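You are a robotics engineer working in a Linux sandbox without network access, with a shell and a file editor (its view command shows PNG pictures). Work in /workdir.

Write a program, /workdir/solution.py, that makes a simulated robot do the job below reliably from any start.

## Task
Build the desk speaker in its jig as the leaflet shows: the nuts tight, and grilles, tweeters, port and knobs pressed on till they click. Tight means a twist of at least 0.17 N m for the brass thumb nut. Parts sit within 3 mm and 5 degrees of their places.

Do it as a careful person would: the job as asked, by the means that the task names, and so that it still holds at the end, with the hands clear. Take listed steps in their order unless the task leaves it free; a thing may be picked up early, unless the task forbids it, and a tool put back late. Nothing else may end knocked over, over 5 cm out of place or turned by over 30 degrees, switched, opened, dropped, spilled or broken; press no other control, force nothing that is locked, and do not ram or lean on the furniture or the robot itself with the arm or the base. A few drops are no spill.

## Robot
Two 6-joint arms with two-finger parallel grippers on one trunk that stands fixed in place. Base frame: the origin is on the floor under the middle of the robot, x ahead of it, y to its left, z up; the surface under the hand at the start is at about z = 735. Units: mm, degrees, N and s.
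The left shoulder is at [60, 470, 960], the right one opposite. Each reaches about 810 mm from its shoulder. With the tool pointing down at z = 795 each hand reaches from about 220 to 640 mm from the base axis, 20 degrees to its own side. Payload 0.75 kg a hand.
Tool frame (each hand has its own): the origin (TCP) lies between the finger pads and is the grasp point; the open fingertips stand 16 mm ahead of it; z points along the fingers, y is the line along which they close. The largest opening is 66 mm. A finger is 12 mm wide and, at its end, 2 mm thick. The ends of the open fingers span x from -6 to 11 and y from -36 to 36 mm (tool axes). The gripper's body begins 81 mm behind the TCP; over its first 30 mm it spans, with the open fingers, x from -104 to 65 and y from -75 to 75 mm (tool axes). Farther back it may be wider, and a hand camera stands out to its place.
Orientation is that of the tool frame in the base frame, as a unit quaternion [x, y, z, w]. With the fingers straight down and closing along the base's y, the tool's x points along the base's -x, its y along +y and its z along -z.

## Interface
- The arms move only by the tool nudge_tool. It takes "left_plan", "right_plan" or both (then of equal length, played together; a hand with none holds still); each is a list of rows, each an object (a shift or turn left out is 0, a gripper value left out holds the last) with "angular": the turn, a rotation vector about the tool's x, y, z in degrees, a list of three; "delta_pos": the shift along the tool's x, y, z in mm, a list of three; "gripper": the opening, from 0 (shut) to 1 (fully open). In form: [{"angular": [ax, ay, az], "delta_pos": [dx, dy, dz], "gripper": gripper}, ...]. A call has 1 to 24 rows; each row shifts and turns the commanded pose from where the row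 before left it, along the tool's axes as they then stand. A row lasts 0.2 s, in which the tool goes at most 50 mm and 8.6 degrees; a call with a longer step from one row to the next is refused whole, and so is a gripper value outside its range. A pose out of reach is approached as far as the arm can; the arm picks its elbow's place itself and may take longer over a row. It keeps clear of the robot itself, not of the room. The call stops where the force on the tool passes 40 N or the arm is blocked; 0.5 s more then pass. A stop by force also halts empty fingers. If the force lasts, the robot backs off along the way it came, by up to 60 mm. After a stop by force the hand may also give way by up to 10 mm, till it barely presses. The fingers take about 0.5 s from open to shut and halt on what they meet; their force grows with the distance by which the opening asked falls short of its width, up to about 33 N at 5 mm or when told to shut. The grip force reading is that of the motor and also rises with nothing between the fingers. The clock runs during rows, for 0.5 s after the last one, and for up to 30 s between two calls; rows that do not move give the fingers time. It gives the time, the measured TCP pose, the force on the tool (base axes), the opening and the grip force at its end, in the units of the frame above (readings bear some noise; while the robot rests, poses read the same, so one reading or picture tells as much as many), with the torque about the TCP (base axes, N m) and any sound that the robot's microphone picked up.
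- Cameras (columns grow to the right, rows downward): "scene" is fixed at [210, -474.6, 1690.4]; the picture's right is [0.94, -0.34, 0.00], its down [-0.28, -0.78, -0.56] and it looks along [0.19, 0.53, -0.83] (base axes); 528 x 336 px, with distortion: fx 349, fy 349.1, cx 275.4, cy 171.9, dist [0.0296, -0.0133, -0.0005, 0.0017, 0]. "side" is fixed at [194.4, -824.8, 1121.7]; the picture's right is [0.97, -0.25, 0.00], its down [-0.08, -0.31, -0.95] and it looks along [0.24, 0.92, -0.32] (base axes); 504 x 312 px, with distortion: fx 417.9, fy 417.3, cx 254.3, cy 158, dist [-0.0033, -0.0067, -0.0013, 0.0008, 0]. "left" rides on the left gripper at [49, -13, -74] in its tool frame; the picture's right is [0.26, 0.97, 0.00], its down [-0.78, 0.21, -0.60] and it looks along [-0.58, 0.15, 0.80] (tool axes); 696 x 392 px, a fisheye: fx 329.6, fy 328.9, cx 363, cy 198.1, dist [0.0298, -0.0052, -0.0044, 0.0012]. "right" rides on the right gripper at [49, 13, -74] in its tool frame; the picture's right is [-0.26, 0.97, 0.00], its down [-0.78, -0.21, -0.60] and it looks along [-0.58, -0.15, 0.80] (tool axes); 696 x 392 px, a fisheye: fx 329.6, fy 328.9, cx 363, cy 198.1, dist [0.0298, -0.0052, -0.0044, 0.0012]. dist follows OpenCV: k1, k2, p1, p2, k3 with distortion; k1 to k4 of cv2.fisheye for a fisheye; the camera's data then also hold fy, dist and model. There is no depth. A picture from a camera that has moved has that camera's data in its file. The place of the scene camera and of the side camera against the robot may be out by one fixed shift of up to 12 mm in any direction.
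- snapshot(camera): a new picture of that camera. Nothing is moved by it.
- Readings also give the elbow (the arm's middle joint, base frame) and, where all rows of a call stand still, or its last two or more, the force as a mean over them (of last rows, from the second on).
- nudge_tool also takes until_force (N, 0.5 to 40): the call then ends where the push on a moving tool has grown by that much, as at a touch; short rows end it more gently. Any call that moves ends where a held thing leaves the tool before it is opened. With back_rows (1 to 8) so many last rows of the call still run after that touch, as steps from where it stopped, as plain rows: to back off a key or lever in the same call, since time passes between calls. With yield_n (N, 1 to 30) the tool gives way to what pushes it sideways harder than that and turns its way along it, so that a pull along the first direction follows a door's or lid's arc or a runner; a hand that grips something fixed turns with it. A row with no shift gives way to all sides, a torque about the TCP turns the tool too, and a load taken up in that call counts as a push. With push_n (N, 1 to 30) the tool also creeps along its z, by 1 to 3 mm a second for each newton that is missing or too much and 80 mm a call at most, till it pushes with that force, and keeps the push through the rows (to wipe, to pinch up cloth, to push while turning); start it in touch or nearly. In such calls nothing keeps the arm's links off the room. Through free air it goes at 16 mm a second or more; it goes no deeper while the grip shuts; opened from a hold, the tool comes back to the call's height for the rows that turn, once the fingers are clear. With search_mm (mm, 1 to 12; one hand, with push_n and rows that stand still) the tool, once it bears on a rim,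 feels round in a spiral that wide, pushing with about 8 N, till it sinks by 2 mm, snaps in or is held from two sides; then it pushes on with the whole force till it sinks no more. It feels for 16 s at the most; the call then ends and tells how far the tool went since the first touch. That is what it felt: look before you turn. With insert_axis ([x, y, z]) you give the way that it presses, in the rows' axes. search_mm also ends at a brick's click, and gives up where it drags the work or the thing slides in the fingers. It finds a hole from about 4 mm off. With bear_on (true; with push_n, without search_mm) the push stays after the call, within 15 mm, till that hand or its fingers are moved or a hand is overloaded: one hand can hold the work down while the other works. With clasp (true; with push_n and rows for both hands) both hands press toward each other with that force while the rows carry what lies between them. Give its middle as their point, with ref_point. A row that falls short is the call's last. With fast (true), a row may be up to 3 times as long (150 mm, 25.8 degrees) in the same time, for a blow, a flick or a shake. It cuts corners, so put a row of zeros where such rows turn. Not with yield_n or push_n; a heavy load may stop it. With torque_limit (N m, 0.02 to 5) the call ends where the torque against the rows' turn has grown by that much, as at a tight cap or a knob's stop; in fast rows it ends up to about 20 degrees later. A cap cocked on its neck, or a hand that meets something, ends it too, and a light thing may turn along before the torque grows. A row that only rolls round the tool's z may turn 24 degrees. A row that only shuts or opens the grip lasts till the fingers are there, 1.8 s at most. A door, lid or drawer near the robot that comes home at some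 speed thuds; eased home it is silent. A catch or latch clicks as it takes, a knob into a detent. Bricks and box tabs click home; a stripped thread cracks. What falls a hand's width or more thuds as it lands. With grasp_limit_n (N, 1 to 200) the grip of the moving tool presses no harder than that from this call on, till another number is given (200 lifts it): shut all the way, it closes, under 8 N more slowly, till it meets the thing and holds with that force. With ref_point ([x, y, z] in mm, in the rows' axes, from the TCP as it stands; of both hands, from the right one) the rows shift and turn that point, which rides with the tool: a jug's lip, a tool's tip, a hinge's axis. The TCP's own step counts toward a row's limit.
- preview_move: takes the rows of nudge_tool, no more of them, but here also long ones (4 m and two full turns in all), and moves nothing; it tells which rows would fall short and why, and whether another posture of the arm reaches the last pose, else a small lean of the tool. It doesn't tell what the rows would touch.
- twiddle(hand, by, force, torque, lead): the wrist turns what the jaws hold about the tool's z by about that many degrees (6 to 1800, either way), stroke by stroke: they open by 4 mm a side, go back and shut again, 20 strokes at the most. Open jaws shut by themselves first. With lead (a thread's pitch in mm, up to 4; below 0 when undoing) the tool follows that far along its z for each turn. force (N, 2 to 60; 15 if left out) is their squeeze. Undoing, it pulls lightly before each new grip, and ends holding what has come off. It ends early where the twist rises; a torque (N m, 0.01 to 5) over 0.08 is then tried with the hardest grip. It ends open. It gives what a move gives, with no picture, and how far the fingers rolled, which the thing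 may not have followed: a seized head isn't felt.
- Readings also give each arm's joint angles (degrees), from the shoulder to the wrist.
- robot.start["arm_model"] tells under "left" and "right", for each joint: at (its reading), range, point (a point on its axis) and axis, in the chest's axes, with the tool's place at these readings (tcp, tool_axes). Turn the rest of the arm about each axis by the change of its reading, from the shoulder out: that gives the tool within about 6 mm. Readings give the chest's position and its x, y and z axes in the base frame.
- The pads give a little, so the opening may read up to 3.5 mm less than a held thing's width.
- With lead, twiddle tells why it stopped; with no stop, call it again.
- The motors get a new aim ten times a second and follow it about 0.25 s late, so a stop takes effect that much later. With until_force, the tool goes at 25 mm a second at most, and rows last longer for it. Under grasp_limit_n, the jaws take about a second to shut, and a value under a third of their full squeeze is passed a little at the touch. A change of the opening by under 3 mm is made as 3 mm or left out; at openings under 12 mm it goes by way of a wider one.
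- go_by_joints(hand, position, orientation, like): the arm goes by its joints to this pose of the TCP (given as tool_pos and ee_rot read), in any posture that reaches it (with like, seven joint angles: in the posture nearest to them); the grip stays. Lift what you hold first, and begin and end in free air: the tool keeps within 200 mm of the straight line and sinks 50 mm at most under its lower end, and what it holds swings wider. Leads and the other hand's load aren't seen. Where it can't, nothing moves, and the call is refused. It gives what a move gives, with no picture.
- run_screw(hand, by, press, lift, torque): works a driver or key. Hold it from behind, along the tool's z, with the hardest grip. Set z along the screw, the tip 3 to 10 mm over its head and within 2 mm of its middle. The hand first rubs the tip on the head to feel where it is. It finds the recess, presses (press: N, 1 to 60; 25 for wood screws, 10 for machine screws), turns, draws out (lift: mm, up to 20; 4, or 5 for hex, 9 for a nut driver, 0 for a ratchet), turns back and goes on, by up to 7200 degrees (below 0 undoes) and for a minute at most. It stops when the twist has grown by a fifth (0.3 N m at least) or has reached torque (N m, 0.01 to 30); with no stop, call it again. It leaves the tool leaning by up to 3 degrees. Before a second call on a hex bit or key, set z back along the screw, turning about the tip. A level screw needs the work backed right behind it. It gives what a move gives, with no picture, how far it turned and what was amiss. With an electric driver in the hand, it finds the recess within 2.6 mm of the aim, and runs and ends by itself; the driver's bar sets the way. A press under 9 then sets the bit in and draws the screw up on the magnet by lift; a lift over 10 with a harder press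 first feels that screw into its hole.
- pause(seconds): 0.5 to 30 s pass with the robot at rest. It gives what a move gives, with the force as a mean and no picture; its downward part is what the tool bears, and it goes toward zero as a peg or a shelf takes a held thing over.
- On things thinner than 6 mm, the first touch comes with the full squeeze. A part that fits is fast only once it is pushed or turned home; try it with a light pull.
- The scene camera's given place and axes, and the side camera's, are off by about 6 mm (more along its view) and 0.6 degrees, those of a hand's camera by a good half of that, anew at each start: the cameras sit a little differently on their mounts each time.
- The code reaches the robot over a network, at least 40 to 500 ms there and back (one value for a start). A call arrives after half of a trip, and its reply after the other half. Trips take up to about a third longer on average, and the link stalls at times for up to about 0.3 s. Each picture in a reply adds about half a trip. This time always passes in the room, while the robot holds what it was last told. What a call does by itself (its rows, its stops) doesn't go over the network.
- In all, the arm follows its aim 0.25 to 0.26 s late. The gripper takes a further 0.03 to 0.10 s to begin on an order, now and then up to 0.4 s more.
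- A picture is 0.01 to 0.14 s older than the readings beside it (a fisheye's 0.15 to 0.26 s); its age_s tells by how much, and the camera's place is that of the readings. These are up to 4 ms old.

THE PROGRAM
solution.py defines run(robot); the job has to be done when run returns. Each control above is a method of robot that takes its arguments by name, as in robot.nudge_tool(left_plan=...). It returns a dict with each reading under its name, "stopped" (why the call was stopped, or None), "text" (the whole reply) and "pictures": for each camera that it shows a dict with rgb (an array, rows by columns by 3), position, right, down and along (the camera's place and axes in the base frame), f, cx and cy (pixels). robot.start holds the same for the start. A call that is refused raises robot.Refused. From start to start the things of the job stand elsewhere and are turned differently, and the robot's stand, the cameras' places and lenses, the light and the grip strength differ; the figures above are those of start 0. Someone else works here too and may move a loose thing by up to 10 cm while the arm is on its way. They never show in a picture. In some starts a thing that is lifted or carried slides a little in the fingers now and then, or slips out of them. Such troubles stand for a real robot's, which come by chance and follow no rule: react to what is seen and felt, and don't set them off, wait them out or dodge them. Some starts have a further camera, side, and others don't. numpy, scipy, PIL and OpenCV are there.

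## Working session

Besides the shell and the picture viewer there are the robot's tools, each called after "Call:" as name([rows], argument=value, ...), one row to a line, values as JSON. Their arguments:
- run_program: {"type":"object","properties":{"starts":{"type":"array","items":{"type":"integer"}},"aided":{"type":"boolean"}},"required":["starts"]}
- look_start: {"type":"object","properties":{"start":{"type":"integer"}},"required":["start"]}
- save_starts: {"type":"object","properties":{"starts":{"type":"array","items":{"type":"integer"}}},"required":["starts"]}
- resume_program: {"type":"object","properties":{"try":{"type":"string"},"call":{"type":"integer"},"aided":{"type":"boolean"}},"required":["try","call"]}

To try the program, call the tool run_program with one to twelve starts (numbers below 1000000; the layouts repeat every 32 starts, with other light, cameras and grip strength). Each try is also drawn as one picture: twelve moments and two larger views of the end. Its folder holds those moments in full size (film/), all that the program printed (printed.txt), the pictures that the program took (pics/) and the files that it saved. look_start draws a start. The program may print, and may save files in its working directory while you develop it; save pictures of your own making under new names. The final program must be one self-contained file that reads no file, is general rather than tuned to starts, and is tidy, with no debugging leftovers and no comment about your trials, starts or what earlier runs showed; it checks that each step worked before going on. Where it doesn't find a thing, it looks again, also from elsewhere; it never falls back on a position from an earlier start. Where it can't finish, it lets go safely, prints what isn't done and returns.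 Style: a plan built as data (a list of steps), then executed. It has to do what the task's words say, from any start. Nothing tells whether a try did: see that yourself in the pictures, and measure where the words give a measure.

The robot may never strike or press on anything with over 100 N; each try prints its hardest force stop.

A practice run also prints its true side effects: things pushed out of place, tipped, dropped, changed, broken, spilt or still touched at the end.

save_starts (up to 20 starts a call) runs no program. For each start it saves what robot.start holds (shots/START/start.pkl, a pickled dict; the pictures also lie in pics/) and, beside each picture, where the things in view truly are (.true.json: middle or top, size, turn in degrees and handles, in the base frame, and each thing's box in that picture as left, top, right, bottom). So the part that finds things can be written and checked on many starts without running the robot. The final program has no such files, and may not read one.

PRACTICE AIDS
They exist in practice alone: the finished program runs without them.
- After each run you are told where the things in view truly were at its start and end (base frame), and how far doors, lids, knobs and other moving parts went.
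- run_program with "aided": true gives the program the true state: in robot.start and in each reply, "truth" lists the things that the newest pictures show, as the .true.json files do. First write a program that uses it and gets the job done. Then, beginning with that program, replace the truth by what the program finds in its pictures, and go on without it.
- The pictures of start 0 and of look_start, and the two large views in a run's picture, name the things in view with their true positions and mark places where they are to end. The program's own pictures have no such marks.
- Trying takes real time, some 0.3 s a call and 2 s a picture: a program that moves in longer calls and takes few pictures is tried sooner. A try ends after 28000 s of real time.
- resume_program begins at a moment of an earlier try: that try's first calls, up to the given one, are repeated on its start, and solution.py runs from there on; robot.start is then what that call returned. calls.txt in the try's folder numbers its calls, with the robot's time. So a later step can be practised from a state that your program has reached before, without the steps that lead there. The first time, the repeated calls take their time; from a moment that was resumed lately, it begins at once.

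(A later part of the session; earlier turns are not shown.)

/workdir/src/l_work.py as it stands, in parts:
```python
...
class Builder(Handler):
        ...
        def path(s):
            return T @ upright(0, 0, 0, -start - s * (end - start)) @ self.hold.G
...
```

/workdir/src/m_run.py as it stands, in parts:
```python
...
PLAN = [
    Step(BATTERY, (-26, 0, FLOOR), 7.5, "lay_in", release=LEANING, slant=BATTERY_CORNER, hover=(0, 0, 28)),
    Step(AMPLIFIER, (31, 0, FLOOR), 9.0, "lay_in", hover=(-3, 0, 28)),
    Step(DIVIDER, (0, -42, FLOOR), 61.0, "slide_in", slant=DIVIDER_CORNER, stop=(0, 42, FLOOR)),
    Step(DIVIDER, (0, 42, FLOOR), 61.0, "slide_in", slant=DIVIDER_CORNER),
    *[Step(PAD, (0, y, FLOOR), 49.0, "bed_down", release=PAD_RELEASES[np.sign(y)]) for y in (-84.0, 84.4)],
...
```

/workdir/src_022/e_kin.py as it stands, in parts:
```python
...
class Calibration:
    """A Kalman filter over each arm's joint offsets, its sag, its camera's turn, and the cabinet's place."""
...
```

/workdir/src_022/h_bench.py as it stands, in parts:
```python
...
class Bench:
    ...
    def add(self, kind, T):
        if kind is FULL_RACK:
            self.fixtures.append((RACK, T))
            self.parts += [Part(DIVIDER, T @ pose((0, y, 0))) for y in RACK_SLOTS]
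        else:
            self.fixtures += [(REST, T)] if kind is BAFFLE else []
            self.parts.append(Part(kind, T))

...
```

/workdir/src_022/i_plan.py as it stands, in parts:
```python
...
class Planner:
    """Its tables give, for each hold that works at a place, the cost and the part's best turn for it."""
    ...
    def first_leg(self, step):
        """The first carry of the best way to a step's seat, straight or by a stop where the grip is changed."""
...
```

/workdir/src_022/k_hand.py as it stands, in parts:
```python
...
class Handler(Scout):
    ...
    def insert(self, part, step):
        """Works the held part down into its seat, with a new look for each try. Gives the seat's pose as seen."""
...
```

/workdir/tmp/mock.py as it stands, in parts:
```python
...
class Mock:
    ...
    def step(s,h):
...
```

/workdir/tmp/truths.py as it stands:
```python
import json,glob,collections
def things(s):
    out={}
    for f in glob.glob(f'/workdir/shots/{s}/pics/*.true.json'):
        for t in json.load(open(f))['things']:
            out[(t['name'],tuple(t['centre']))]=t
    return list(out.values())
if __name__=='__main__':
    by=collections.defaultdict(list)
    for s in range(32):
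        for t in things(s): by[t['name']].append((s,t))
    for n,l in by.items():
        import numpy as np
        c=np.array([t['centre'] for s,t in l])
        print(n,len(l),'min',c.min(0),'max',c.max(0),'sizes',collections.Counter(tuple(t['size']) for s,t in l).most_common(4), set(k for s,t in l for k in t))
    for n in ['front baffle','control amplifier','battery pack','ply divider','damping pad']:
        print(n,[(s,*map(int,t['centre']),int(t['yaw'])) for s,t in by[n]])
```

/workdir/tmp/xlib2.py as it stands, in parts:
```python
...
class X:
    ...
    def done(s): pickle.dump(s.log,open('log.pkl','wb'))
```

```bash
cd /workdir/tmp; cat > b2.py <<'EOF'
import sys,pickle,numpy as np
sys.path.insert(0,'/workdir'); import solution as S
S.trace=lambda *a:None
lay=pickle.load(open('lay.pkl','rb')); done=set()
for k,(things,cab) in lay.items():
    key=tuple(cab[:2,3])
    if key in done: continue
    done.add(key); row=[]
    for dq in (-1.5,0,1.5):
        cal=S.Calibration(); cal.x[24:]=*cab[:2,3],0; cal.x[2]=dq
        b=S.Bench(cal)
        T=[T for n,T in things if n=='baffle'][0]
        b.add(S.BAFFLE,T)
        leg=S.Planner(b,b.parts[0]).first_leg(S.PLAN[6])
        row.append((leg.hold.pitch,leg.step.finish[:3],round(leg.cost,1)))
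    print(k,key,row)
EOF
python3 b2.py 2>&1 | sed 's/np.float64//g'
```

```text
0 ((480.0), (130.0)) [(4, 'lay', (3.7)), (4, 'lay', (3.7)), (4, 'lay', (3.7))]
1 ((480.0), (80.0)) [(4, 'lay', (3.5)), (4, 'lay', (3.5)), (4, 'lay', (3.5))]
2 ((530.0), (80.0)) [(4, 'lay', (3.1)), (4, 'lay', (3.1)), (4, 'lay', (3.1))]
3 ((480.0), (30.0)) [(4, 'lay', (3.3)), (4, 'lay', (3.3)), (4, 'lay', (3.3))]
5 ((530.0), (30.0)) [(8, 'lay', (5.5)), (8, 'lay', (5.7)), (8, 'lay', (5.9))]
13 ((530.0), (130.0)) [(4, 'lay', (3.3)), (4, 'lay', (3.3)), (4, 'lay', (3.3))]
16 ((480.0), (-70.0)) [(24, 'lay', (18.9)), (24, 'lay', (19.1)), (24, 'lay', (19.3))]
18 ((480.0), (-20.0)) [(8, 'lay', (5.3)), (8, 'lay', (5.5)), (8, 'lay', (5.6))]
23 ((430.0), (80.0)) [(4, 'lay', (3.9)), (4, 'lay', (3.9)), (4, 'lay', (3.9))]
```

```bash
cd /workdir; grep -E "LOST .* slipped" runs/01[3-9]_start*/trace.txt runs/02*_start*/trace.txt | sed 's/runs\///; s/\/trace.txt:/ /' | awk '{print $1,$2,$3,$5,$6}' | column -c 160; ls -d runs/01[3-9]_start*/ runs/02*_start*/ | wc -l; grep -c "LEG" runs/01[3-9]_start*/trace.txt runs/02*_start*/trace.txt | awk -F: '{s+=$2} END{print s}'
```

```text
120
2377bash: column: command not found
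```

```bash
cd /workdir; grep -E "LOST .* slipped" runs/01[3-9]_start*/trace.txt runs/02*_start*/trace.txt | sed 's/runs\///; s/\/trace.txt:/ /; s/_start/-/' | awk '{printf "%s %s %s %s; ", $1,$2,$3,$5}'; echo; grep -h "LEG" runs/01[3-9]_start*/trace.txt runs/02*_start*/trace.txt | awk '{c[$4]++} END{for(k in c) print k,c[k]}'
```

```text
013-5 226 407s baffle; 015-19 115 278s divider; 015-26 354 791s baffle; 015-4 33 92s battery; 016-11 468 947s nut; 016-15 355 788s pad; 016-22 384 861s nut; 016-22 580 1210s nut; 016-22 967 1950s driver; 016-22 1309 2601s grille; 016-28 557 1109s nut; 016-28 1076 2062s driver; 016-28 1953 3630s tweeter; 016-28 2122 3945s tweeter; 016-30 499 1060s nut; 016-31 210 464s baffle; 016-6 490 936s baffle; 016-6 1080 2144s knob; 016-8 580 1224s driver; 016-8 967 1960s tweeter; 017-12 343 749s nut; 017-12 354 765s nut; 017-12 365 781s nut; 017-12 379 802s nut; 017-12 393 822s nut; 017-12 404 838s nut; 017-12 415 853s nut; 017-12 426 869s nut; 017-21 222 489s nut; 017-21 233 506s nut; 017-21 244 522s nut; 017-21 255 538s nut; 017-21 266 554s nut; 017-21 277 570s nut; 017-21 288 586s nut; 017-21 299 602s nut; 018-33 516 1265s nut; 018-33 527 1286s nut; 018-33 538 1308s nut; 018-33 549 1329s nut; 018-33 560 1351s nut; 018-33 571 1372s nut; 018-33 582 1394s nut; 018-33 593 1416s nut; 018-33 604 1439s nut; 018-33 615 1464s nut; 018-33 626 1489s nut; 018-33 637 1514s nut; 018-33 648 1538s nut; 018-33 659 1562s nut; 018-33 670 1586s nut; 018-33 681 1610s nut; 018-33 692 1635s nut; 018-34 348 687s nut; 018-34 359 703s nut; 018-34 370 718s nut; 018-34 381 734s nut; 018-34 392 749s nut; 018-34 403 764s nut; 018-34 414 781s nut; 018-34 425 796s nut; 018-34 436 812s nut; 018-34 447 828s nut; 018-34 458 844s nut; 018-34 469 859s nut; 018-34 480 875s nut; 018-34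 491 890s nut; 018-34 502 906s nut; 018-34 513 921s nut; 018-34 524 936s nut; 018-35 405 975s nut; 018-35 417 997s nut; 018-35 428 1017s nut; 018-35 439 1037s nut; 018-35 450 1056s nut; 018-35 461 1076s nut; 018-35 472 1097s nut; 018-35 483 1118s nut; 018-36 523 1108s baffle; 018-36 778 1775s nut; 018-36 789 1800s nut; 018-39 46 133s amplifier; 018-39 417 966s nut; 018-39 428 985s nut; 018-39 439 1005s nut; 018-39 450 1024s nut; 018-39 461 1044s nut; 018-39 472 1064s nut; 018-39 483 1083s nut; 018-39 494 1102s nut; 018-39 505 1123s nut; 018-39 516 1142s nut; 018-39 527 1162s nut; 018-39 538 1181s nut; 018-39 549 1201s nut; 018-39 560 1221s nut; 018-39 571 1240s nut; 018-39 582 1260s nut; 018-39 593 1279s nut; 018-39 1097 2432s knob; 018-41 394 778s nut; 018-41 405 795s nut; 018-41 416 811s nut; 018-41 427 828s nut; 018-41 438 844s nut; 018-41 449 859s nut; 018-41 460 876s nut; 018-41 471 892s nut; 018-41 482 910s nut; 018-41 493 926s nut; 018-41 504 942s nut; 018-41 515 959s nut; 018-41 526 976s nut; 018-41 537 992s nut; 018-41 548 1008s nut; 018-41 559 1025s nut; 018-41 570 1041s nut; 018-41 790 1513s driver; 018-45 571 1383s nut; 018-45 582 1405s nut; 018-45 593 1426s nut; 018-45 604 1448s nut; 018-45 615 1469s nut; 018-45 626 1490s nut; 018-45 637 1512s nut; 018-45 648 1534s nut; 018-45 659 1557s nut; 018-45 670 1581s nut; 018-45 681 1605s nut; 018-45 692 1629s nut; 018-45 703 1652s nut; 018-45 714 1677s nut; 018-45 725 1701s nut; 018-45 736 1725s nut; 018-45 747 1748s nut; 018-55 463 952s nut; 018-55 474 968s nut; 018-55 485 985s nut; 018-55 496 1001s nut; 018-55 507 1018s nut; 018-55 518 1035s nut; 018-55 529 1052s nut; 018-55 540 1069s nut; 018-55 551 1087s nut; 018-55 562 1105s nut; 018-55 573 1124s nut; 018-55 584 1143s nut; 018-55 595 1161s nut; 018-55 606 1180s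 nut; 018-55 617 1198s nut; 018-55 628 1217s nut; 018-55 639 1236s nut; 018-55 989 1872s tweeter; 019-28 412 876s nut; 020-70 326 695s baffle; 020-70 1072 2216s driver; 020-72 685 1514s driver; 020-74 38 110s amplifier; 020-74 441 894s nut; 020-78 372 739s nut; 020-85 649 1409s nut; 021-72 395 838s nut; 021-75 191 365s nut; 021-75 241 468s nut; 021-75 257 499s nut; 021-75 371 725s nut; 021-78 350 738s nut; 021-85 256 559s nut; 021-88 303 628s nut; 021-88 320 669s nut; 022-64 29 82s amplifier; 022-64 171 348s divider; 022-67 694 1321s driver; 022-80 296 551s baffle; 022-80 583 1117s nut; 022-80 1114 2140s driver; 022-91 689 1536s driver; 
battery 120
divider 203
driver 226
pad 323
nut 632
grille 209
amplifier 190
knob 120
baffle 119
port 80
tweeter 155
```

```bash
cd /workdir; cat > tmp/s1.py <<'EOF'
import pickle,re,sys,numpy as np
cases=[('013',5,226,'baffle'),('015',26,354,'baffle'),('016',31,210,'baffle'),('016',6,490,'baffle'),('018',36,523,'baffle'),('020',70,326,'baffle'),('022',80,296,'baffle'),('015',19,115,'divider'),('022',64,171,'divider'),('018',39,46,'amp'),('020',74,38,'amp'),('022',64,29,'amp'),('016',15,355,'pad'),('015',4,33,'battery'),('016',22,1309,'grille')]
for r,s,n,name in cases:
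    d=f'/workdir/runs/{r}_start{s}/'
    L=[e for e in pickle.load(open(d+'log.pkl','rb')) if 'name' in e]
    tr=[l.strip() for l in open(d+'trace.txt')]
    i=[k for k,l in enumerate(tr) if l.startswith(f'{n} ') and 'LOST' in l][0]
    leg=[l for l in tr[:i] if ' LEG ' in l][-1]
    prev=[l.split()[2] for l in tr[max(0,i-6):i]]
    nxt=[' '.join(l.split()[2:9]) for l in tr[i+1:] if re.match(r'\d+ \d+s (LEG|LOST|TROUBLE|FAILED)',l)][:3]
    def g(k): return [(t['centre'],t['yaw'],t['tilt']) for t in L[k-1].get('reply',{}).get('truth',[]) if name in t['name']]
    print(r,s,' '.join(leg.split()[3:8]),prev,'\n   ',g(n-1),g(n),g(min(n+4,len(L))),'\n   ',nxt)
EOF
python3 tmp/s1.py
```

```text
013 5 baffle 10.27 lay_in left 30 ['TROUBLE', 'LEG', 'sight', 'down', 'shut', 'SAID'] 
    [] [] [] 
    []
015 26 baffle 8.41 lay_in left 36 ['host', 'line', 'held', 'host', 'line', 'SAID'] 
    [([537.0, 16.0, 831.0], -96.0, 6)] [([519.0, 13.0, 825.0], -104.0, 9)] [([519.0, 13.0, 825.0], -104.0, 9)] 
    ['FAILED baffle no baffle is to be']
016 31 baffle 3.25 lay_in left 8 ['seated', 'LEG', 'sight', 'down', 'shut', 'SAID'] 
    [([412.0, 456.0, 785.0], -92.0, 0)] [([420.0, 448.0, 759.0], -87.0, 0)] [([420.0, 448.0, 759.0], -87.0, 0)] 
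    ['LEG baffle 4.92 lay_in left 24 0', 'LEG nut 3.29 screw_on left 0 240', 'LEG nut 3.51 screw_on left 0 225']
016 6 baffle 4.61 lay_in left 24 ['seated', 'LEG', 'sight', 'down', 'shut', 'SAID'] 
    [([461.0, 360.0, 783.0], -89.0, 0)] [([467.0, 355.0, 759.0], -91.0, 0)] [([467.0, 355.0, 759.0], -91.0, 0)] 
    ['LEG baffle 4.53 lay_in left 24 0', 'LEG nut 3.37 screw_on left 0 225', 'LOST nut it is not where it']
018 36 baffle 2.99 lay_in left 8 ['host', 'line', 'held', 'host', 'line', 'SAID'] 
    [([497.0, 31.0, 860.0], -88.0, 10)] [([384.0, 27.0, 787.0], -90.0, 44)] [([384.0, 27.0, 787.0], -90.0, 44)] 
    ['FAILED baffle no baffle is to be', 'LEG nut 4.74 screw_on left 8 225', 'LEG nut 5.24 screw_on left 16 180']
020 70 baffle 4.61 lay_in left 24 ['down', 'shut', 'held', 'host', 'line', 'SAID'] 
    [([568.0, 24.0, 854.0], -92.0, 9)] [([630.0, 16.0, 785.0], -90.0, 41)] [([630.0, 16.0, 785.0], -90.0, 41)] 
    ['FAILED baffle no baffle is to be', 'LEG nut 3.40 screw_on left 0 225', 'LEG nut 11.61 set_down right 0 0']
022 80 baffle 13.82 lay_in left 36 ['seated', 'LEG', 'sight', 'down', 'shut', 'SAID'] 
    [([412.0, 252.0, 867.0], -91.0, 2)] [([587.0, -52.0, 783.0], -90.0, 39)] [([587.0, -52.0, 783.0], -90.0, 39)] 
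    ['FAILED baffle no baffle is to be', 'LEG nut 6.10 screw_on left 24 180', 'LEG nut 14.36 set_down right 0 0']
015 19 divider 3.51 slide_in left 8 ['LEG', 'sight', 'down', 'down', 'shut', 'SAID'] 
    [([530.0, 38.0, 774.0], 0.0, 0), ([641.0, 387.0, 818.0], -80.0, 89)] [([530.0, 38.0, 774.0], 0.0, 0), ([554.0, 290.0, 760.0], -69.0, 116)] [([530.0, 38.0, 774.0], 0.0, 0), ([554.0, 290.0, 760.0], -69.0, 116)] 
    ['LEG divider 46.09 slide_in left 0 0', 'LOST divider it is not where it', 'LEG divider 47.14 slide_in left 8 0']
022 64 divider 0.72 slide_in left 0 ['LEG', 'sight', 'down', 'down', 'shut', 'SAID'] 
    [([480.0, 89.0, 774.0], 0.0, 0), ([592.0, 389.0, 777.0], -90.0, 7)] [([480.0, 89.0, 774.0], 0.0, 0), ([589.0, 389.0, 770.0], -90.0, 9)] [([480.0, 89.0, 774.0], 0.0, 0), ([589.0, 386.0, 770.0], -90.0, 9)] 
    ['LEG divider 0.73 slide_in left 0 0', 'LEG pad 4.53 bed_down left 8 0', 'LEG pad 1.71 bed_down left 0 0']
018 39 amplifier 13.73 sweep right 40 ['LEG', 'sight', 'down', 'down', 'shut', 'SAID'] 
    [([342.0, 40.0, 776.0], -150.0, 0), ([549.0, 521.0, 749.0], -99.0, 0), ([571.0, 440.0, 749.0], -82.0, 0)] [([349.0, 38.0, 775.0], -161.0, 0), ([549.0, 521.0, 749.0], -99.0, 0), ([571.0, 440.0, 749.0], -82.0, 0)] [([349.0, 38.0, 775.0], -161.0, 0), ([549.0, 521.0, 749.0], -99.0, 0), ([571.0, 440.0, 749.0], -82.0, 0)] 
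    ['LEG amplifier 13.64 sweep right 40 0', 'LEG battery 2.39 lay_in left 8 0', 'TROUBLE battery it sits askew']
020 74 amplifier 16.20 sweep left -30 ['LEG', 'sight', 'down', 'down', 'shut', 'SAID'] 
    [([364.0, 77.0, 799.0], -64.0, 0), ([565.0, 537.0, 749.0], 67.0, 0), ([571.0, 442.0, 749.0], -84.0, 0)] [([370.0, 87.0, 775.0], -93.0, 0), ([565.0, 537.0, 749.0], 67.0, 0), ([571.0, 442.0, 749.0], -84.0, 0)] [([370.0, 87.0, 775.0], -93.0, 0), ([565.0, 537.0, 749.0], 67.0, 0), ([571.0, 442.0, 749.0], -84.0, 0)] 
    ['LEG amplifier 19.41 set_down left 0 0', 'LEG amplifier 12.91 sweep left 32 0', 'TROUBLE amplifier it does not get down']
022 64 amplifier 20.39 sweep left 26 ['LEG', 'sight', 'down', 'down', 'shut', 'SAID'] 
    [([331.0, 72.0, 781.0], -64.0, 11), ([545.0, 579.0, 749.0], 102.0, 0), ([541.0, 491.0, 749.0], -81.0, 0)] [([331.0, 70.0, 775.0], -58.0, 0), ([545.0, 579.0, 749.0], 102.0, 0), ([541.0, 491.0, 749.0], -81.0, 0)] [([331.0, 70.0, 775.0], -58.0, 0), ([545.0, 579.0, 749.0], 102.0, 0), ([541.0, 491.0, 749.0], -81.0, 0)] 
    ['LEG amplifier 20.13 sweep left 26 0', 'LEG battery 2.18 lay_in left 0 0', 'LEG amplifier 3.25 lay_in left 20 0']
016 15 pad 80.54 bed_down right -20 ['places', 'look', 'LEG', 'sight', 'down', 'shut'] 
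    [([578.0, 543.0, 749.0], -92.0, 0), ([486.0, 11.0, 756.0], 90.0, 0)] [([578.0, 543.0, 749.0], -92.0, 0), ([486.0, 11.0, 758.0], 90.0, 0)] [([578.0, 543.0, 749.0], -92.0, 0), ([486.0, 11.0, 758.0], 90.0, 0)] 
    ['LEG pad 81.21 bed_down right -20 0', 'LOST pad it is not in its', 'FAILED pad the pad could not be']
015 4 battery 6.76 lay_in left 8 ['look', 'LEG', 'sight', 'down', 'shut', 'SAID'] 
    [([305.0, 230.0, 770.0], -99.0, 0)] [([304.0, 230.0, 744.0], -92.0, 0)] [([304.0, 230.0, 744.0], -92.0, 0)] 
    ['LEG battery 6.41 lay_in left 16 0', 'LEG amplifier 3.25 lay_in left 20 0', 'LEG divider 2.91 slide_in left 16 0']
016 22 grille 5.30 click_in right 32 ['sight', 'down', 'shut', 'held', 'host', 'SAID'] 
    [([471.0, 156.0, 823.0], 138.0, 2), ([426.0, -310.0, 849.0], -139.0, 2)] [([471.0, 156.0, 823.0], 138.0, 2), ([420.0, -296.0, 742.0], -136.0, 0)] [([471.0, 156.0, 823.0], 138.0, 2), ([420.0, -296.0, 742.0], -136.0, 0)] 
    ['LEG grille 5.57 click_in right 16 0', 'TROUBLE grille the cabinet does not show', 'LEG grille 5.95 click_in right 24 0']
```

```bash
cd /workdir/tmp; grep -l Traceback ../runs/01[7-9]_start*/printed.txt ../runs/02*_start*/printed.txt; sed -n 1,200p mock.py | head -120
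```

```text
import sys,os,pickle,numpy as np
os.makedirs('/tmp/mock',exist_ok=True); os.chdir('/tmp/mock'); sys.path.insert(0,'/workdir/tmp')
exec(open('/workdir/solution.py').read())
from truths import things
KINDS={'control amplifier':(AMPLIFIER,90),'battery pack':(BATTERY,90),'ply divider':(DIVIDER,0),'damping pad':(PAD,90),'front baffle':(BAFFLE,90),'brass thumb nut':(NUT,0),'full range driver':(DRIVER,0),'driver grille':(GRILLE,0),'small tweeter':(TWEETER,0)}
def layout(s):
    W=[[KINDS[t['name']][0],upright(*t['centre'][:2],t['foot_top_z'][0],t['yaw']+KINDS[t['name']][1])] for t in things(s)]
    B=[T for k,T in W if k is BAFFLE][0]; C=upright(B[0,3]+70,B[1,3]-328,CABINET_FOOT); rng=np.random.default_rng(s)
    for k,n in ((NUT,4),(DRIVER,2),(GRILLE,2),(TWEETER,2),(PORT,1),(KNOB,2)):
        while sum(w[0] is k for w in W)<n:
            T=upright(*(C[:2,3]+rng.uniform((-190,-480),(130,-190))),TABLE)
            if all(distance(T,U)>k.radius+j.radius+15 for j,U in W): W.append([k,T])
    return W,C
class Mock:
    class Refused(Exception): pass
    def __init__(s,n):
        s.start=st=pickle.load(open(f'/workdir/shots/{n}/start.pkl','rb')); s.W,s.C=layout(n); s.t=0; s.held={}
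        rd=lambda h:pose(st[h+'_tool_pos'],Rotation.from_quat(st[h+'_ee_rot']).as_matrix())
        s.cmd={h:rd(h) for h in SIDES}; s.q={h:joints_of(h,rd(h)) for h in SIDES}; s.w=dict.fromkeys(SIDES,66.)
        s.given={h:inv(rd(h))@picture_pose(st['pictures'][h]) for h in SIDES}; s.mount={h:find_mount([st['pictures'][h]],s.given[h]) for h in SIDES}
        s.err={h:np.random.default_rng(n+len(h)).normal(0,1,6)*[1,.4,.6,2,1.5,2] for h in SIDES}; s.rack=[T for k,T in s.W if k is DIVIDER]; s.rack=s.rack[0]*.5+s.rack[1]*.5
    def true(s,h): return chain(h,s.q[h]+s.err[h])[2]
    def step(s,h):
        c=joints_of(h,s.cmd[h]); old=s.q[h].copy()
        if h in s.held: k=s.held[h][0][0]; c=c-lead_for(h,s.q[h],k.weight*UP,apply(s.held[h][1],k.middle))
        a,b=(c-joint_lag(h,s.q[h],k*np.ones(6)*1.1) for k in (1,-1)); s.q[h]=np.clip(s.q[h],a,b)
        if h in s.held:
            k=s.held[h][0][0]; U=inv(s.C)@s.true(h)@s.held[h][1]; U0=inv(s.C)@chain(h,old+s.err[h])[2]@s.held[h][1]
            if abs(U[0,3])<70 and abs(U[1,3])<140:
                low={NUT:FACE+7,GRILLE:FACE+1,PORT:FACE-33,TWEETER:FACE-8,KNOB:FACE+3}.get(k,-99)
                if U[2,3]<low and U[2,3]<U0[2,3]: s.q[h]=old; s.snap|=np.random.rand()<.05
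                if k is NUT and U[2,3]>FACE+9 and U[2,3]>U0[2,3] and s.t-s.__dict__.get("fast_t",-99)<6: s.q[h]=old
        if stretch(h,s.cmd[h])>604.5 or abs(c[5])>175 or c[4]<17 or abs(c[3])>140: trace('MOCK reach',stretch(h,s.cmd[h]),c)
        if h in s.held: w,G=s.held[h]; w[1]=s.true(h)@G
    def tq(s): return float(np.random.choice([0.02,0.02,0.02,0.1,0.3]))
    def reply(s,text=''):
        s.t+=.7; r=dict(stopped=None,text=text,time=s.t)
        for h in SIDES:
            T=chain(h,s.q[h])[2]; r.update({h+'_tool_pos':T[:3,3].round(1),h+'_ee_rot':Rotation.from_matrix(T[:3,:3]).as_quat().round(3),h+'_width':s.w[h],h+'_force':[0,0,0],h+'_torque':[0,0,s.tq()],h+'_grip_force':0,h+'_joint angles':np.insert(s.q[h]*JOINT_SIGNS[h],2,0).round(1)})
        return r
    def grip(s,h,g):
        if h in s.held and g>s.w[h]:
            w=s.held.pop(h)[0]; U=inv(s.C)@w[1]; w[1]=upright(*w[1][:2,3],w[0].foot,yaw_of(w[1]))
            for st in PLAN:
                if st.kind is w[0] and distance(st.seat,U)<6: w[1][2,3]=CABINET_FOOT+st.seat[2,3]
        if g==0 and h not in s.held:
            tip=apply(s.true(h),TIP); d,w,gr=min(((np.linalg.norm(apply(w[1],gr.point)-tip),w,gr) for w in s.W for gr in w[0].grips),key=lambda a:a[0])
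            if d<8: s.held[h]=w,inv(s.true(h))@w[1]; s.w[h]=gr.width-1
        if h not in s.held: s.w[h]=g
    def nudge_tool(s,**kw):
        s.snap=False
        if kw.get('fast'): s.fast_t=s.t
        for h in SIDES:
            rows=kw.get(h+'_plan',[]); assert len(rows)<=24
            for r in rows:
                d,a=r.get('delta_pos',[0,0,0]),r.get('angular',[0,0,0]); k=3 if kw.get('fast') else 1; assert np.linalg.norm(d)<=50*k and np.linalg.norm(a)<=8.6*k
                s.cmd[h]=s.cmd[h]@pose(d,rot(a)); s.step(h); s.t+=.2
                if 'gripper' in r: s.grip(h,66*r['gripper'])
        s.snap|=any(apply(s.true(h),TIP)[2]<CABINET_FOOT+FACE-8 and h not in s.held and abs(s.true(h)[1,3]-s.C[1,3])<140 and abs(s.true(h)[0,3]-s.C[0,3])<80 for h in SIDES)
        return s.reply('snap' if s.snap else '')
    def go_by_joints(s,hand,position,orientation,like): s.cmd[hand]=pose(position,Rotation.from_quat(orientation).as_matrix()); s.step(hand); return s.reply()
    def pause(s,seconds): return s.reply()
    def twiddle(s,hand,**k): s.held.pop(hand,0); s.w[hand]=33; return s.reply('twist')
    def snapshot(s,camera):
        h=camera; p=dict(s.start['pictures'][h]); T=chain(h,s.q[h])[2]@s.given[h]; p.update(position=T[:3,3],right=T[:3,0],down=T[:3,1],along=T[:3,2])
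        v=View(p,s.true(h)@s.mount[h]); px=np.dstack(np.meshgrid(np.arange(696.),np.arange(392.))).reshape(-1,2)
        col=cast_scene([(CABINET.shape,s.C),(RACK,s.rack)]+[(k.shape,U) for k,U in s.W],v.eye,v.rays(px))[1].reshape(392,696,3)
        for c in finger_pieces(s.w[h]): v.hide(apply(s.true(h),c),1)
        p['rgb']=(col*np.where(v.free,1,.1)[...,None]).astype(np.uint8); return dict(stopped=None,text='',pictures={h:p})
if __name__=='__main__':
    m=Mock(int(sys.argv[1]))
    if sys.argv[2:]: PLAN=[PLAN[int(i)] for i in sys.argv[2].split(',')]
    MOST_TRIES=4; run(m)
    for k,T in m.W:
        U=inv(m.C)@T
        if abs(U[0,3])<70 and abs(U[1,3])<140: print(k.name,U[:3,3],'%.1f %.1f'%(yaw_of(U),tilt_of(U)))
```

```bash
cd /workdir/tmp; python3 build.py; (timeout 560 python3 mock.py 8 0,1,6,7,10 > /tmp/mock8.out 2>&1 &) ; cat ../src/a_base.py ../src/i_sweep.py; cat > lint.py <<'EOF'
import ast,sys,re,collections
src=open(sys.argv[1]).read(); t=ast.parse(src)
loads=collections.Counter()
for n in ast.walk(t):
    if isinstance(n,ast.Name) and isinstance(n.ctx,ast.Load): loads[n.id]+=1
    if isinstance(n,ast.Attribute) and isinstance(n.ctx,ast.Load): loads[n.attr]+=1
    if isinstance(n,ast.Constant) and isinstance(n.value,str): loads[n.value]+=1
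for n in ast.walk(t):
    if isinstance(n,(ast.FunctionDef,ast.ClassDef)) and not loads[n.name] and not n.name.startswith('__'): print('unused def',n.name,n.lineno)
    if isinstance(n,ast.Attribute) and isinstance(n.ctx,ast.Store) and not loads[n.attr]: print('unused attr',n.attr,n.lineno)
    if isinstance(n,(ast.Import,ast.ImportFrom)):
        for a in n.names:
            if not loads[(a.asname or a.name).split('.')[0]]: print('unused import',a.name)
    if isinstance(n,ast.FunctionDef):
        used={m.id for m in ast.walk(n) if isinstance(m,ast.Name) and isinstance(m.ctx,ast.Load)}
        for m in ast.walk(n):
            if isinstance(m,ast.Name) and isinstance(m.ctx,ast.Store) and m.id not in used and m.id!='_': print('unused local',n.name,m.id,m.lineno)
        for a in n.args.args:
            if a.arg not in used and a.arg!='self': print('unused arg',n.name,a.arg,n.lineno)
for n in t.body:
    if isinstance(n,ast.Assign):
        for m in ast.walk(n.targets[0]):
            if isinstance(m,ast.Name) and not loads[m.id]: print('unused const',m.id,m.lineno)
for i,l in enumerate(src.split('\n'),1):
    if len(l)>120: print('long',i,len(l))
    if 'trace' in l: print('trace',i,l)
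EOF
sleep 5; cp ../solution.py /tmp/dev_solution.py; python3 build.py final; cp ../solution.py /tmp/final.py; python3 build.py; python3 lint.py /tmp/final.py | tr '\n' ';'
```

```text
from contextlib import suppress
from functools import cache, cached_property
from itertools import product

import cv2
import numpy as np
from scipy.spatial.transform import Rotation

cv2.setNumThreads(1)

# ---------------------------------------------------------------------------------------------
# Poses: 4 x 4 matrices, millimetres and degrees
# ---------------------------------------------------------------------------------------------

UP = np.array([0.0, 0.0, 1.0])
TABLE = 735.0


def rot_y(angle):
    c, s = np.cos(np.radians(angle)), np.sin(np.radians(angle))
    return np.array([[c, 0, s], [0, 1, 0], [-s, 0, c]])


def rot_z(angle):
    c, s = np.cos(np.radians(angle)), np.sin(np.radians(angle))
    return np.array([[c, -s, 0], [s, c, 0], [0, 0, 1]])


def rot(vector):
    return cv2.Rodrigues(np.radians(np.asarray(vector, float)))[0]


def rotvec(R):
    return Rotation.from_matrix(R).as_rotvec(degrees=True)


def pose(p=(0, 0, 0), R=None):
    T = np.eye(4)
    T[:3, 3] = p
    if R is not None:
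        T[:3, :3] = R
    return T


def upright(x, y, z, yaw=0.0):
    return pose((x, y, z), rot_z(yaw))


def inv(T):
    return pose(-T[:3, :3].T @ T[:3, 3], T[:3, :3].T)


def apply(T, points):
    return np.asarray(points, float) @ T[:3, :3].T + T[:3, 3]


def shifted(T, by):
    return pose(T[:3, 3] + by, T[:3, :3])


def lifted(T, height):
    return shifted(T, height * UP)


def turned(T, R, pivot):
    return pose(pivot + R @ (T[:3, 3] - pivot), R @ T[:3, :3])


def twisted(T, twist, pivot):
    """T turned by twist[3:] about the pivot, then shifted by twist[:3]."""
    return shifted(turned(T, rot(twist[3:]), pivot), twist[:3])


def twist_between(A, B, pivot):
    """The twist about the pivot that takes A to B."""
    D = B @ inv(A)
    return np.r_[apply(D, pivot) - pivot, rotvec(D[:3, :3])]


def yaw_of(T):
    return np.degrees(np.arctan2(T[1, 0] - T[0, 1], T[0, 0] + T[1, 1]))


def levelled(T):
    return upright(*T[:3, 3], yaw_of(T))


def tilt_of(T):
    return np.degrees(np.arccos(np.clip(T[2, 2], -1, 1)))


def wrap(angle, period=360.0):
    return (angle + period / 2) % period - period / 2


def unit(v):
    return v / np.maximum(np.linalg.norm(v, axis=-1, keepdims=True), 1e-12)


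def angle_between(A, B):
    return float(np.linalg.norm(rotvec(A[:3, :3] @ B[:3, :3].T)))


def distance(A, B):
    """The level distance between two poses."""
    return float(np.linalg.norm(A[:2, 3] - B[:2, 3]))



# ---------------------------------------------------------------------------------------------
# Getting at awkward parts. The fingers can't get down behind the cabinet, but the amplifier's board can
# ---------------------------------------------------------------------------------------------

LANE = (92.0, 154.0)  # between the jig and the stands, in the cabinet's axes
LANE_END = 195.0
SWEEP_GAP, SWEEP_HEIGHT = 10.0, 4.5
SWEEP_LEAN, LEAN_RUN = 8.0, 80.0
HARD_TO_TAKE = 8.0
RAIL, BAFFLE_SHIFT, BAFFLE_TIP = 46.0, 65.0, 7.6


def footprint(kind, T):
    """The middle of a part and its half sizes along the level axes."""
    half = np.full(2, kind.radius) if kind.round else np.abs(T[:2, :2]) @ kind.size / 2
    return T[:2, 3], half


class Sweep(Step):
    """A push along the lane, one way or the other, with one of the amplifier's edges leading.

    It begins leaning toward the shoulder at the lane's end, which lends that arm some reach.
    loads: the parts that it takes along, each with the pose that it should end at."""

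    def __init__(self, bench, target, way, yaw):
        places = {part: footprint(part.kind, inv(bench.cabinet) @ part.T) for part in bench.parts}
        (x, y), (_, reach) = places[target]
        _, (breadth, depth) = footprint(AMPLIFIER, upright(0, 0, 0, yaw))
        x, front = np.clip(x, LANE[0] + breadth, LANE[1] - breadth), way * y - reach - SWEEP_GAP
        seat = upright(x, way * (front - depth), TABLE - CABINET_FOOT, yaw)
        out = unit(apply(inv(bench.cabinet @ seat), SHOULDER[SIDES[way < 0]]) * (-1, -1, 0))
        self.lean = Slant(-np.sign(out) * AMPLIFIER.shape.high, SWEEP_LEAN * np.cross(out, UP), (0, 0, 0))
        super().__init__(AMPLIFIER, seat, finish="sweep", release=self.lean, hover=(0, 0, RIM + 6))
        self.way, self.length = way, 0.0
        leads = self.line_up({part: (middle * (1, way) - (x, front), half) for part, (middle, half) in places.items()
                              if part.kind.foot == TABLE and part.kind is not AMPLIFIER}, breadth)
        relief = bench.relief(*leads)
        outline = np.array([(a, b, SWEEP_HEIGHT) for a in np.linspace(-1, 1, 25) * breadth for b in np.linspace(-1, 1, 25) * depth])
        for length in np.arange(0, LANE_END - front - reach, 3.0):
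            noses = [(places[part][0][0] + s * places[part][1][0], way * (front + length + lead + places[part][1][1] + 5), 8)
                     for part, (lead, ahead) in leads.items() if length + lead > ahead for s in np.linspace(-0.7, 0.7, 15)]
            points = np.vstack([outline + (x, way * (front - depth + length), 0), *noses])
            if relief.depths(apply(bench.cabinet, points))[0] > 0:
                break
            self.length = length
        self.loads = {part: shifted(part.T, (self.length + lead - ahead) * way * bench.cabinet[:3, 1])
                      for part, (lead, ahead) in leads.items() if self.length + lead > ahead}

    @staticmethod
    def line_up(places, breadth):
        """For each part that lies in the way, how far it will run ahead of the edge, and how far ahead it lies now."""
        leads = {}
        for part, ((x, ahead), (_, reach)) in sorted(places.items(), key=lambda item: item[1][0][1]):
            if abs(x) < breadth - 5 and reach < ahead:
                behind = [lead + np.sqrt(max(0, (reach + places[other][1][1]) ** 2 - (x - places[other][0][0]) ** 2))
                          for other, (lead, _) in leads.items()]
                leads[part] = max([reach] + behind), ahead
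        return leads

    def along(self, run, height):
        return shifted(self.seat @ self.lean.pose(max(0, 1 - run / LEAN_RUN)), np.array([0, self.way * run, height]))


def best_sweep(bench, plan):
    """The sweep that does most for the parts that will be hard to take, or None."""
    @cache
    def planner(part):
        return Planner(bench.foreseen(part, plan), part)

    @cache
    def gain(part, x, y):
        return planner(part).hardship(part.T) - planner(part).hardship(pose((x, y, TABLE), part.T[:3, :3]))

    local = {part: apply(inv(bench.cabinet), part.T[:3, 3]) for part in bench.parts if part.kind is not AMPLIFIER}
    stranded = [part for part, (x, y, _) in local.items() if LANE[0] < x and abs(y) < LANE_END
                and planner(part).hardship(part.T) > HARD_TO_TAKE]
    options = []
    for part, way, yaw, amplifier in product(stranded, SIGNS, range(0, 360, 90), bench.loose(AMPLIFIER)):
        sweep = Sweep(bench, part, way, yaw)
        worth = sum(gain(load, *T[:2, 3].round()) - 3 for load, T in sweep.loads.items())
        if worth > 0:
            options.append((Planner(bench, amplifier).first_leg(sweep).cost - worth, sweep))
    cost, sweep = min(options, key=lambda option: option[0], default=(np.inf, None))
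    return sweep if cost < np.inf else None


def uncovering(bench):
    """Where the battery lies under the baffle, the step that shifts that on its rest till its far end is on the table."""
    rest = next((T for shape, T in bench.fixtures if shape is REST), None)
    if rest is None:
        return None
    away = unit((rest - bench.cabinet)[:3, 3] * (0, 1, 0))
    T = turned(shifted(rest, BAFFLE_SHIFT * away), rot(BAFFLE_TIP * np.cross(UP, away)), rest[:3, 3] + RAIL * away)
    for battery in bench.loose(BATTERY):
        after = bench.foreseen(battery, ())
        after.loose(BAFFLE)[0].T = T
        if Planner(bench, battery).hardship(battery.T) - Planner(after, battery).hardship(battery.T) < HARD_TO_TAKE:
            return None
    return Step(BAFFLE, inv(bench.cabinet) @ T, hover=(0, 0, 14))
unused def tilt_of 88;unused def on_level 366;unused arg seen view 679;unused arg seen T 679;unused arg seen others 679;unused arg seen most 679;unused def doubt 835;long 590 126;long 625 128;long 626 128;long 631 133;long 632 132;long 636 122;long 1073 125;long 1195 121;long 1294 123;long 1295 124;long 1298 125;long 1300 121;long 1357 125;long 1395 124;long 1412 123;long 1413 127;long 1468 124;long 1491 124;long 1578 122;long 1616 126;long 1637 123;long 1655 125;long 1726 132;long 1728 125;long 1729 123;long 1776 122;long 1794 125;long 1801 121;long 1909 126;long 1918 123;long 1928 121;long 1935 121;long 1987 122;long 2107 124;long 2150 126;long 2239 124;long 2261 125;long 2375 129;long 2424 123;long 2427 128;long 2441 122;long 2477 123;
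```

```bash
cd /workdir/src; grep -n "" *.py | awk -F: '{l=$0; sub(/^[^:]*:[^:]*:/,"",l); if (length(l)>120 && l !~ /trace/) print $1":"$2":"l}'; grep -n -A6 "def on_level" c_view.py
```

```text
d_models.py:120:    return Kind(name, Shape(solids, 1.5, plain), (level, diameter), colour, 15, [Grip((0, 0, grip_height), diameter)], **more)
d_models.py:155:GRILLE = round_kind("grille", [cylinder(0, 0, (0, 14.2), 58, (45, 45, 45)), cylinder(0, 0, (-0.02, 0), 54, (12, 12, 12), False),
d_models.py:156:                               cylinder(0, 0, (-0.04, -0.02), 46, (110, 110, 110), False)], 14.2, 58, (60, 60, 60), 5.0, rim=50)
d_models.py:161:                           spot(0, 0, 42.1, 26.9, (12, 12, 12)), spot(0, 0, -0.02, 23, (12, 12, 12))], 42.1, 39, BLACK, 35.5, rim=31)
d_models.py:162:KNOB = round_kind("knob", [cylinder(0, 0, (0, 15.5), 20.2, RED), spot(0, 0, -0.02, 6.3, (80, 10, 12))], 15.5, 20.2, RED, 5.0, rim=8)
d_models.py:166:FULL_RACK = Kind("divider rack", Shape(RACK.solids + [box(span(0, 120.8), span(y, 6), (0, 60), PLY) for y in RACK_SLOTS]),
g_arms.py:98:        self.heading = np.where(moving, np.sign(q - self.reached), np.where(np.abs(push) > 0.4, np.sign(push), self.heading))
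g_arms.py:220:        self.play(*[Motion(self, side).through(sum(paced(self.path(side, self.tool(side), goal), TRAVEL), [])).rest(rest)
h_bench.py:51:    """How well a round part, standing or toppled, matches the picture about a place: triples of quality, kind and pose."""
h_bench.py:52:    found, radius = [], 2 * int(np.clip(0.3 * kind.radius * view.focal[0] / np.linalg.norm(place[:3, 3] - view.eye), 7, 20))
h_bench.py:55:        starts.sort(key=lambda T: -max([score for score, *_ in view.best_shifts(lying.shape, T, radius, others)], default=0))
h_bench.py:57:            fit = view.search(lying.shape, T, [12, 12, 1.5, 0.3, 0.3, 0.01 if lying.round else 10], None, radius, others)
h_bench.py:116:        bench.fixtures, bench.parts = self.fixtures, [Part(other.kind, other.T) for other in self.parts if other is not part]
h_bench.py:156:            found = [pair for view in views for pair in sightings(view, kind, region, things, taken=things + self.fixtures)]
h_bench.py:174:            found += [triple for triple in seen if covers(self.host, self.cabinet, triple[2][:3, 3], 0) == (foot == inner)]
h_bench.py:175:        return [(score * (0.9 + 0.25 * max(0, pattern_match(view, lying.shape, T, things)) + 0.05 * (lying is kind)), lying, T)
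h_bench.py:231:        return float(self.depths(point * (1, 1, 0) + np.array([(x, y, 0) for x in (-40, 0, 40) for y in (-40, 0, 40)]))[-1])
i_plan.py:11:HAND_CORNERS = [(x, s * y, z) for x, y, z in ((76, 30, -85), (34, 75, -81), (-32, 75, -81), (-104, 25, -98)) for s in SIGNS]
i_plan.py:98:        if cost >= bound or any(np.isinf(posture_cost(side, U, *self.limits[side])) for U in (grasp, grasp @ BACKED_OFF)):
i_plan.py:136:        return {hold: (max([cost] + [self.cost(hold, T, T, 0) for T in poses]), turn) for hold, (cost, turn) in table.items()}
i_plan.py:157:        disc = np.vstack([r * np.c_[np.cos(angle), np.sin(angle), 0 * angle] for r in np.linspace(0, self.kind.radius, 5)])
i_plan.py:175:        """The carry to a free place that turns a toppled part the farthest toward its feet. It falls the rest of the way."""
i_sweep.py:40:        outline = np.array([(a, b, SWEEP_HEIGHT) for a in np.linspace(-1, 1, 25) * breadth for b in np.linspace(-1, 1, 25) * depth])
i_sweep.py:42:            noses = [(places[part][0][0] + s * places[part][1][0], way * (front + length + lead + places[part][1][1] + 5), 8)
i_sweep.py:43:                     for part, (lead, ahead) in leads.items() if length + lead > ahead for s in np.linspace(-0.7, 0.7, 15)]
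i_sweep.py:90:    """Where the battery lies under the baffle, the step that shifts that on its rest till its far end is on the table."""
j_move.py:7:# How a part may sit otherwise in the grip, as it was taken and after a slide: twists in tool axes if crisp, else in its own.
j_move.py:14:ROUND_PIVOTS, PIVOT_LEEWAY = [(0, 0, 0, 0, angle, 0) for angle in range(-40, 41, 8) if angle], [2, 0.6, 2.5, 0.1, 9, 0.1]
j_move.py:122:            self.calibration.mount[side] = find_mount([arms.robot.start["pictures"][side], *pictures[side]], arms.given[side])
j_move.py:133:        """Looks down on a point. Gives the quality of the likeliest part of a kind within a reach of it, and that part."""
j_move.py:145:        """Looks for a part about a place, then all over the bench, and then again from other sides and less strictly."""
j_move.py:152:            turn, least = 35 * ((count + again) % 3 - 1), min(0.45, KIT.get(kind, KIT[FULL_RACK])[1]) * (1 - 0.2 * again)
j_move.py:210:        best = max((view.fit(shape, turned(T, rot(angle * view.tool[:3, 1]), pads), leeway, pads, others, (8, 5, 3, 2), T)
k_hand.py:90:            self.close_in(side, lifted(part.T @ hold.G, kind.height - hold.grip.point[2] + 8), hold.grip.width + PICK_SLACK)
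k_hand.py:134:        self.arms.play(Motion(self.arms, side).to(lifted(target, caught) @ self.hold.G, -SCRUB_FORCE * UP, self.foot).rest(2))
k_hand.py:228:        """Levels a divider in the grip, and feels how far it stands out, by pressing its edge on the cabinet's end wall."""
l_work.py:13:# The twist is read with some scatter: a nut is tight once one reading has reached the first of these, or two the second, ...
l_work.py:129:            aim = turned(pose((-1.5 * (catches[1] % 2), near, 0)), rot_z(np.degrees(far / part.kind.size[0])), step.slant.corner)
l_work.py:181:        """Turns the nut at T from an angle to the stroke's end. Gives its axis as it has drawn the hand aside, or None."""
l_work.py:184:        ran = arms.play(self.swing(Motion(arms, side, True).grip(0), T, start, self.hold.stroke).rest(2), grasp_limit_n=squeeze)
l_work.py:199:            poses = [lifted(target, height) @ self.hold.G for height in np.linspace(self.height_over(target), 4.5, 5)[1:]]
l_work.py:238:            if self.missed or tight(twists) or (max(twists) > BEARING_TWIST and distance(self.held, gripped) > MOST_DRIFT):
61:    def on_level(self, pixels, z):
62-        rays = self.rays(pixels)
63-        return self.eye + rays * ((z - self.eye[2]) / np.minimum(rays[..., 2:], -1e-3))
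64-
65-    def sample(self, pixels, image=None):
66-        image = self.image if image is None else image
67-        grid = np.asarray(pixels, np.float32).reshape(len(pixels), -1, 2)
```

```bash
sleep 100; cat /tmp/mock8.out; grep -vE "stroke|tighten|centred|places|kind" /tmp/mock/trace.txt | sed -n '/LEG baffle/,$p' | cut -c1-170 | head -70
```

```text
(no output)
```

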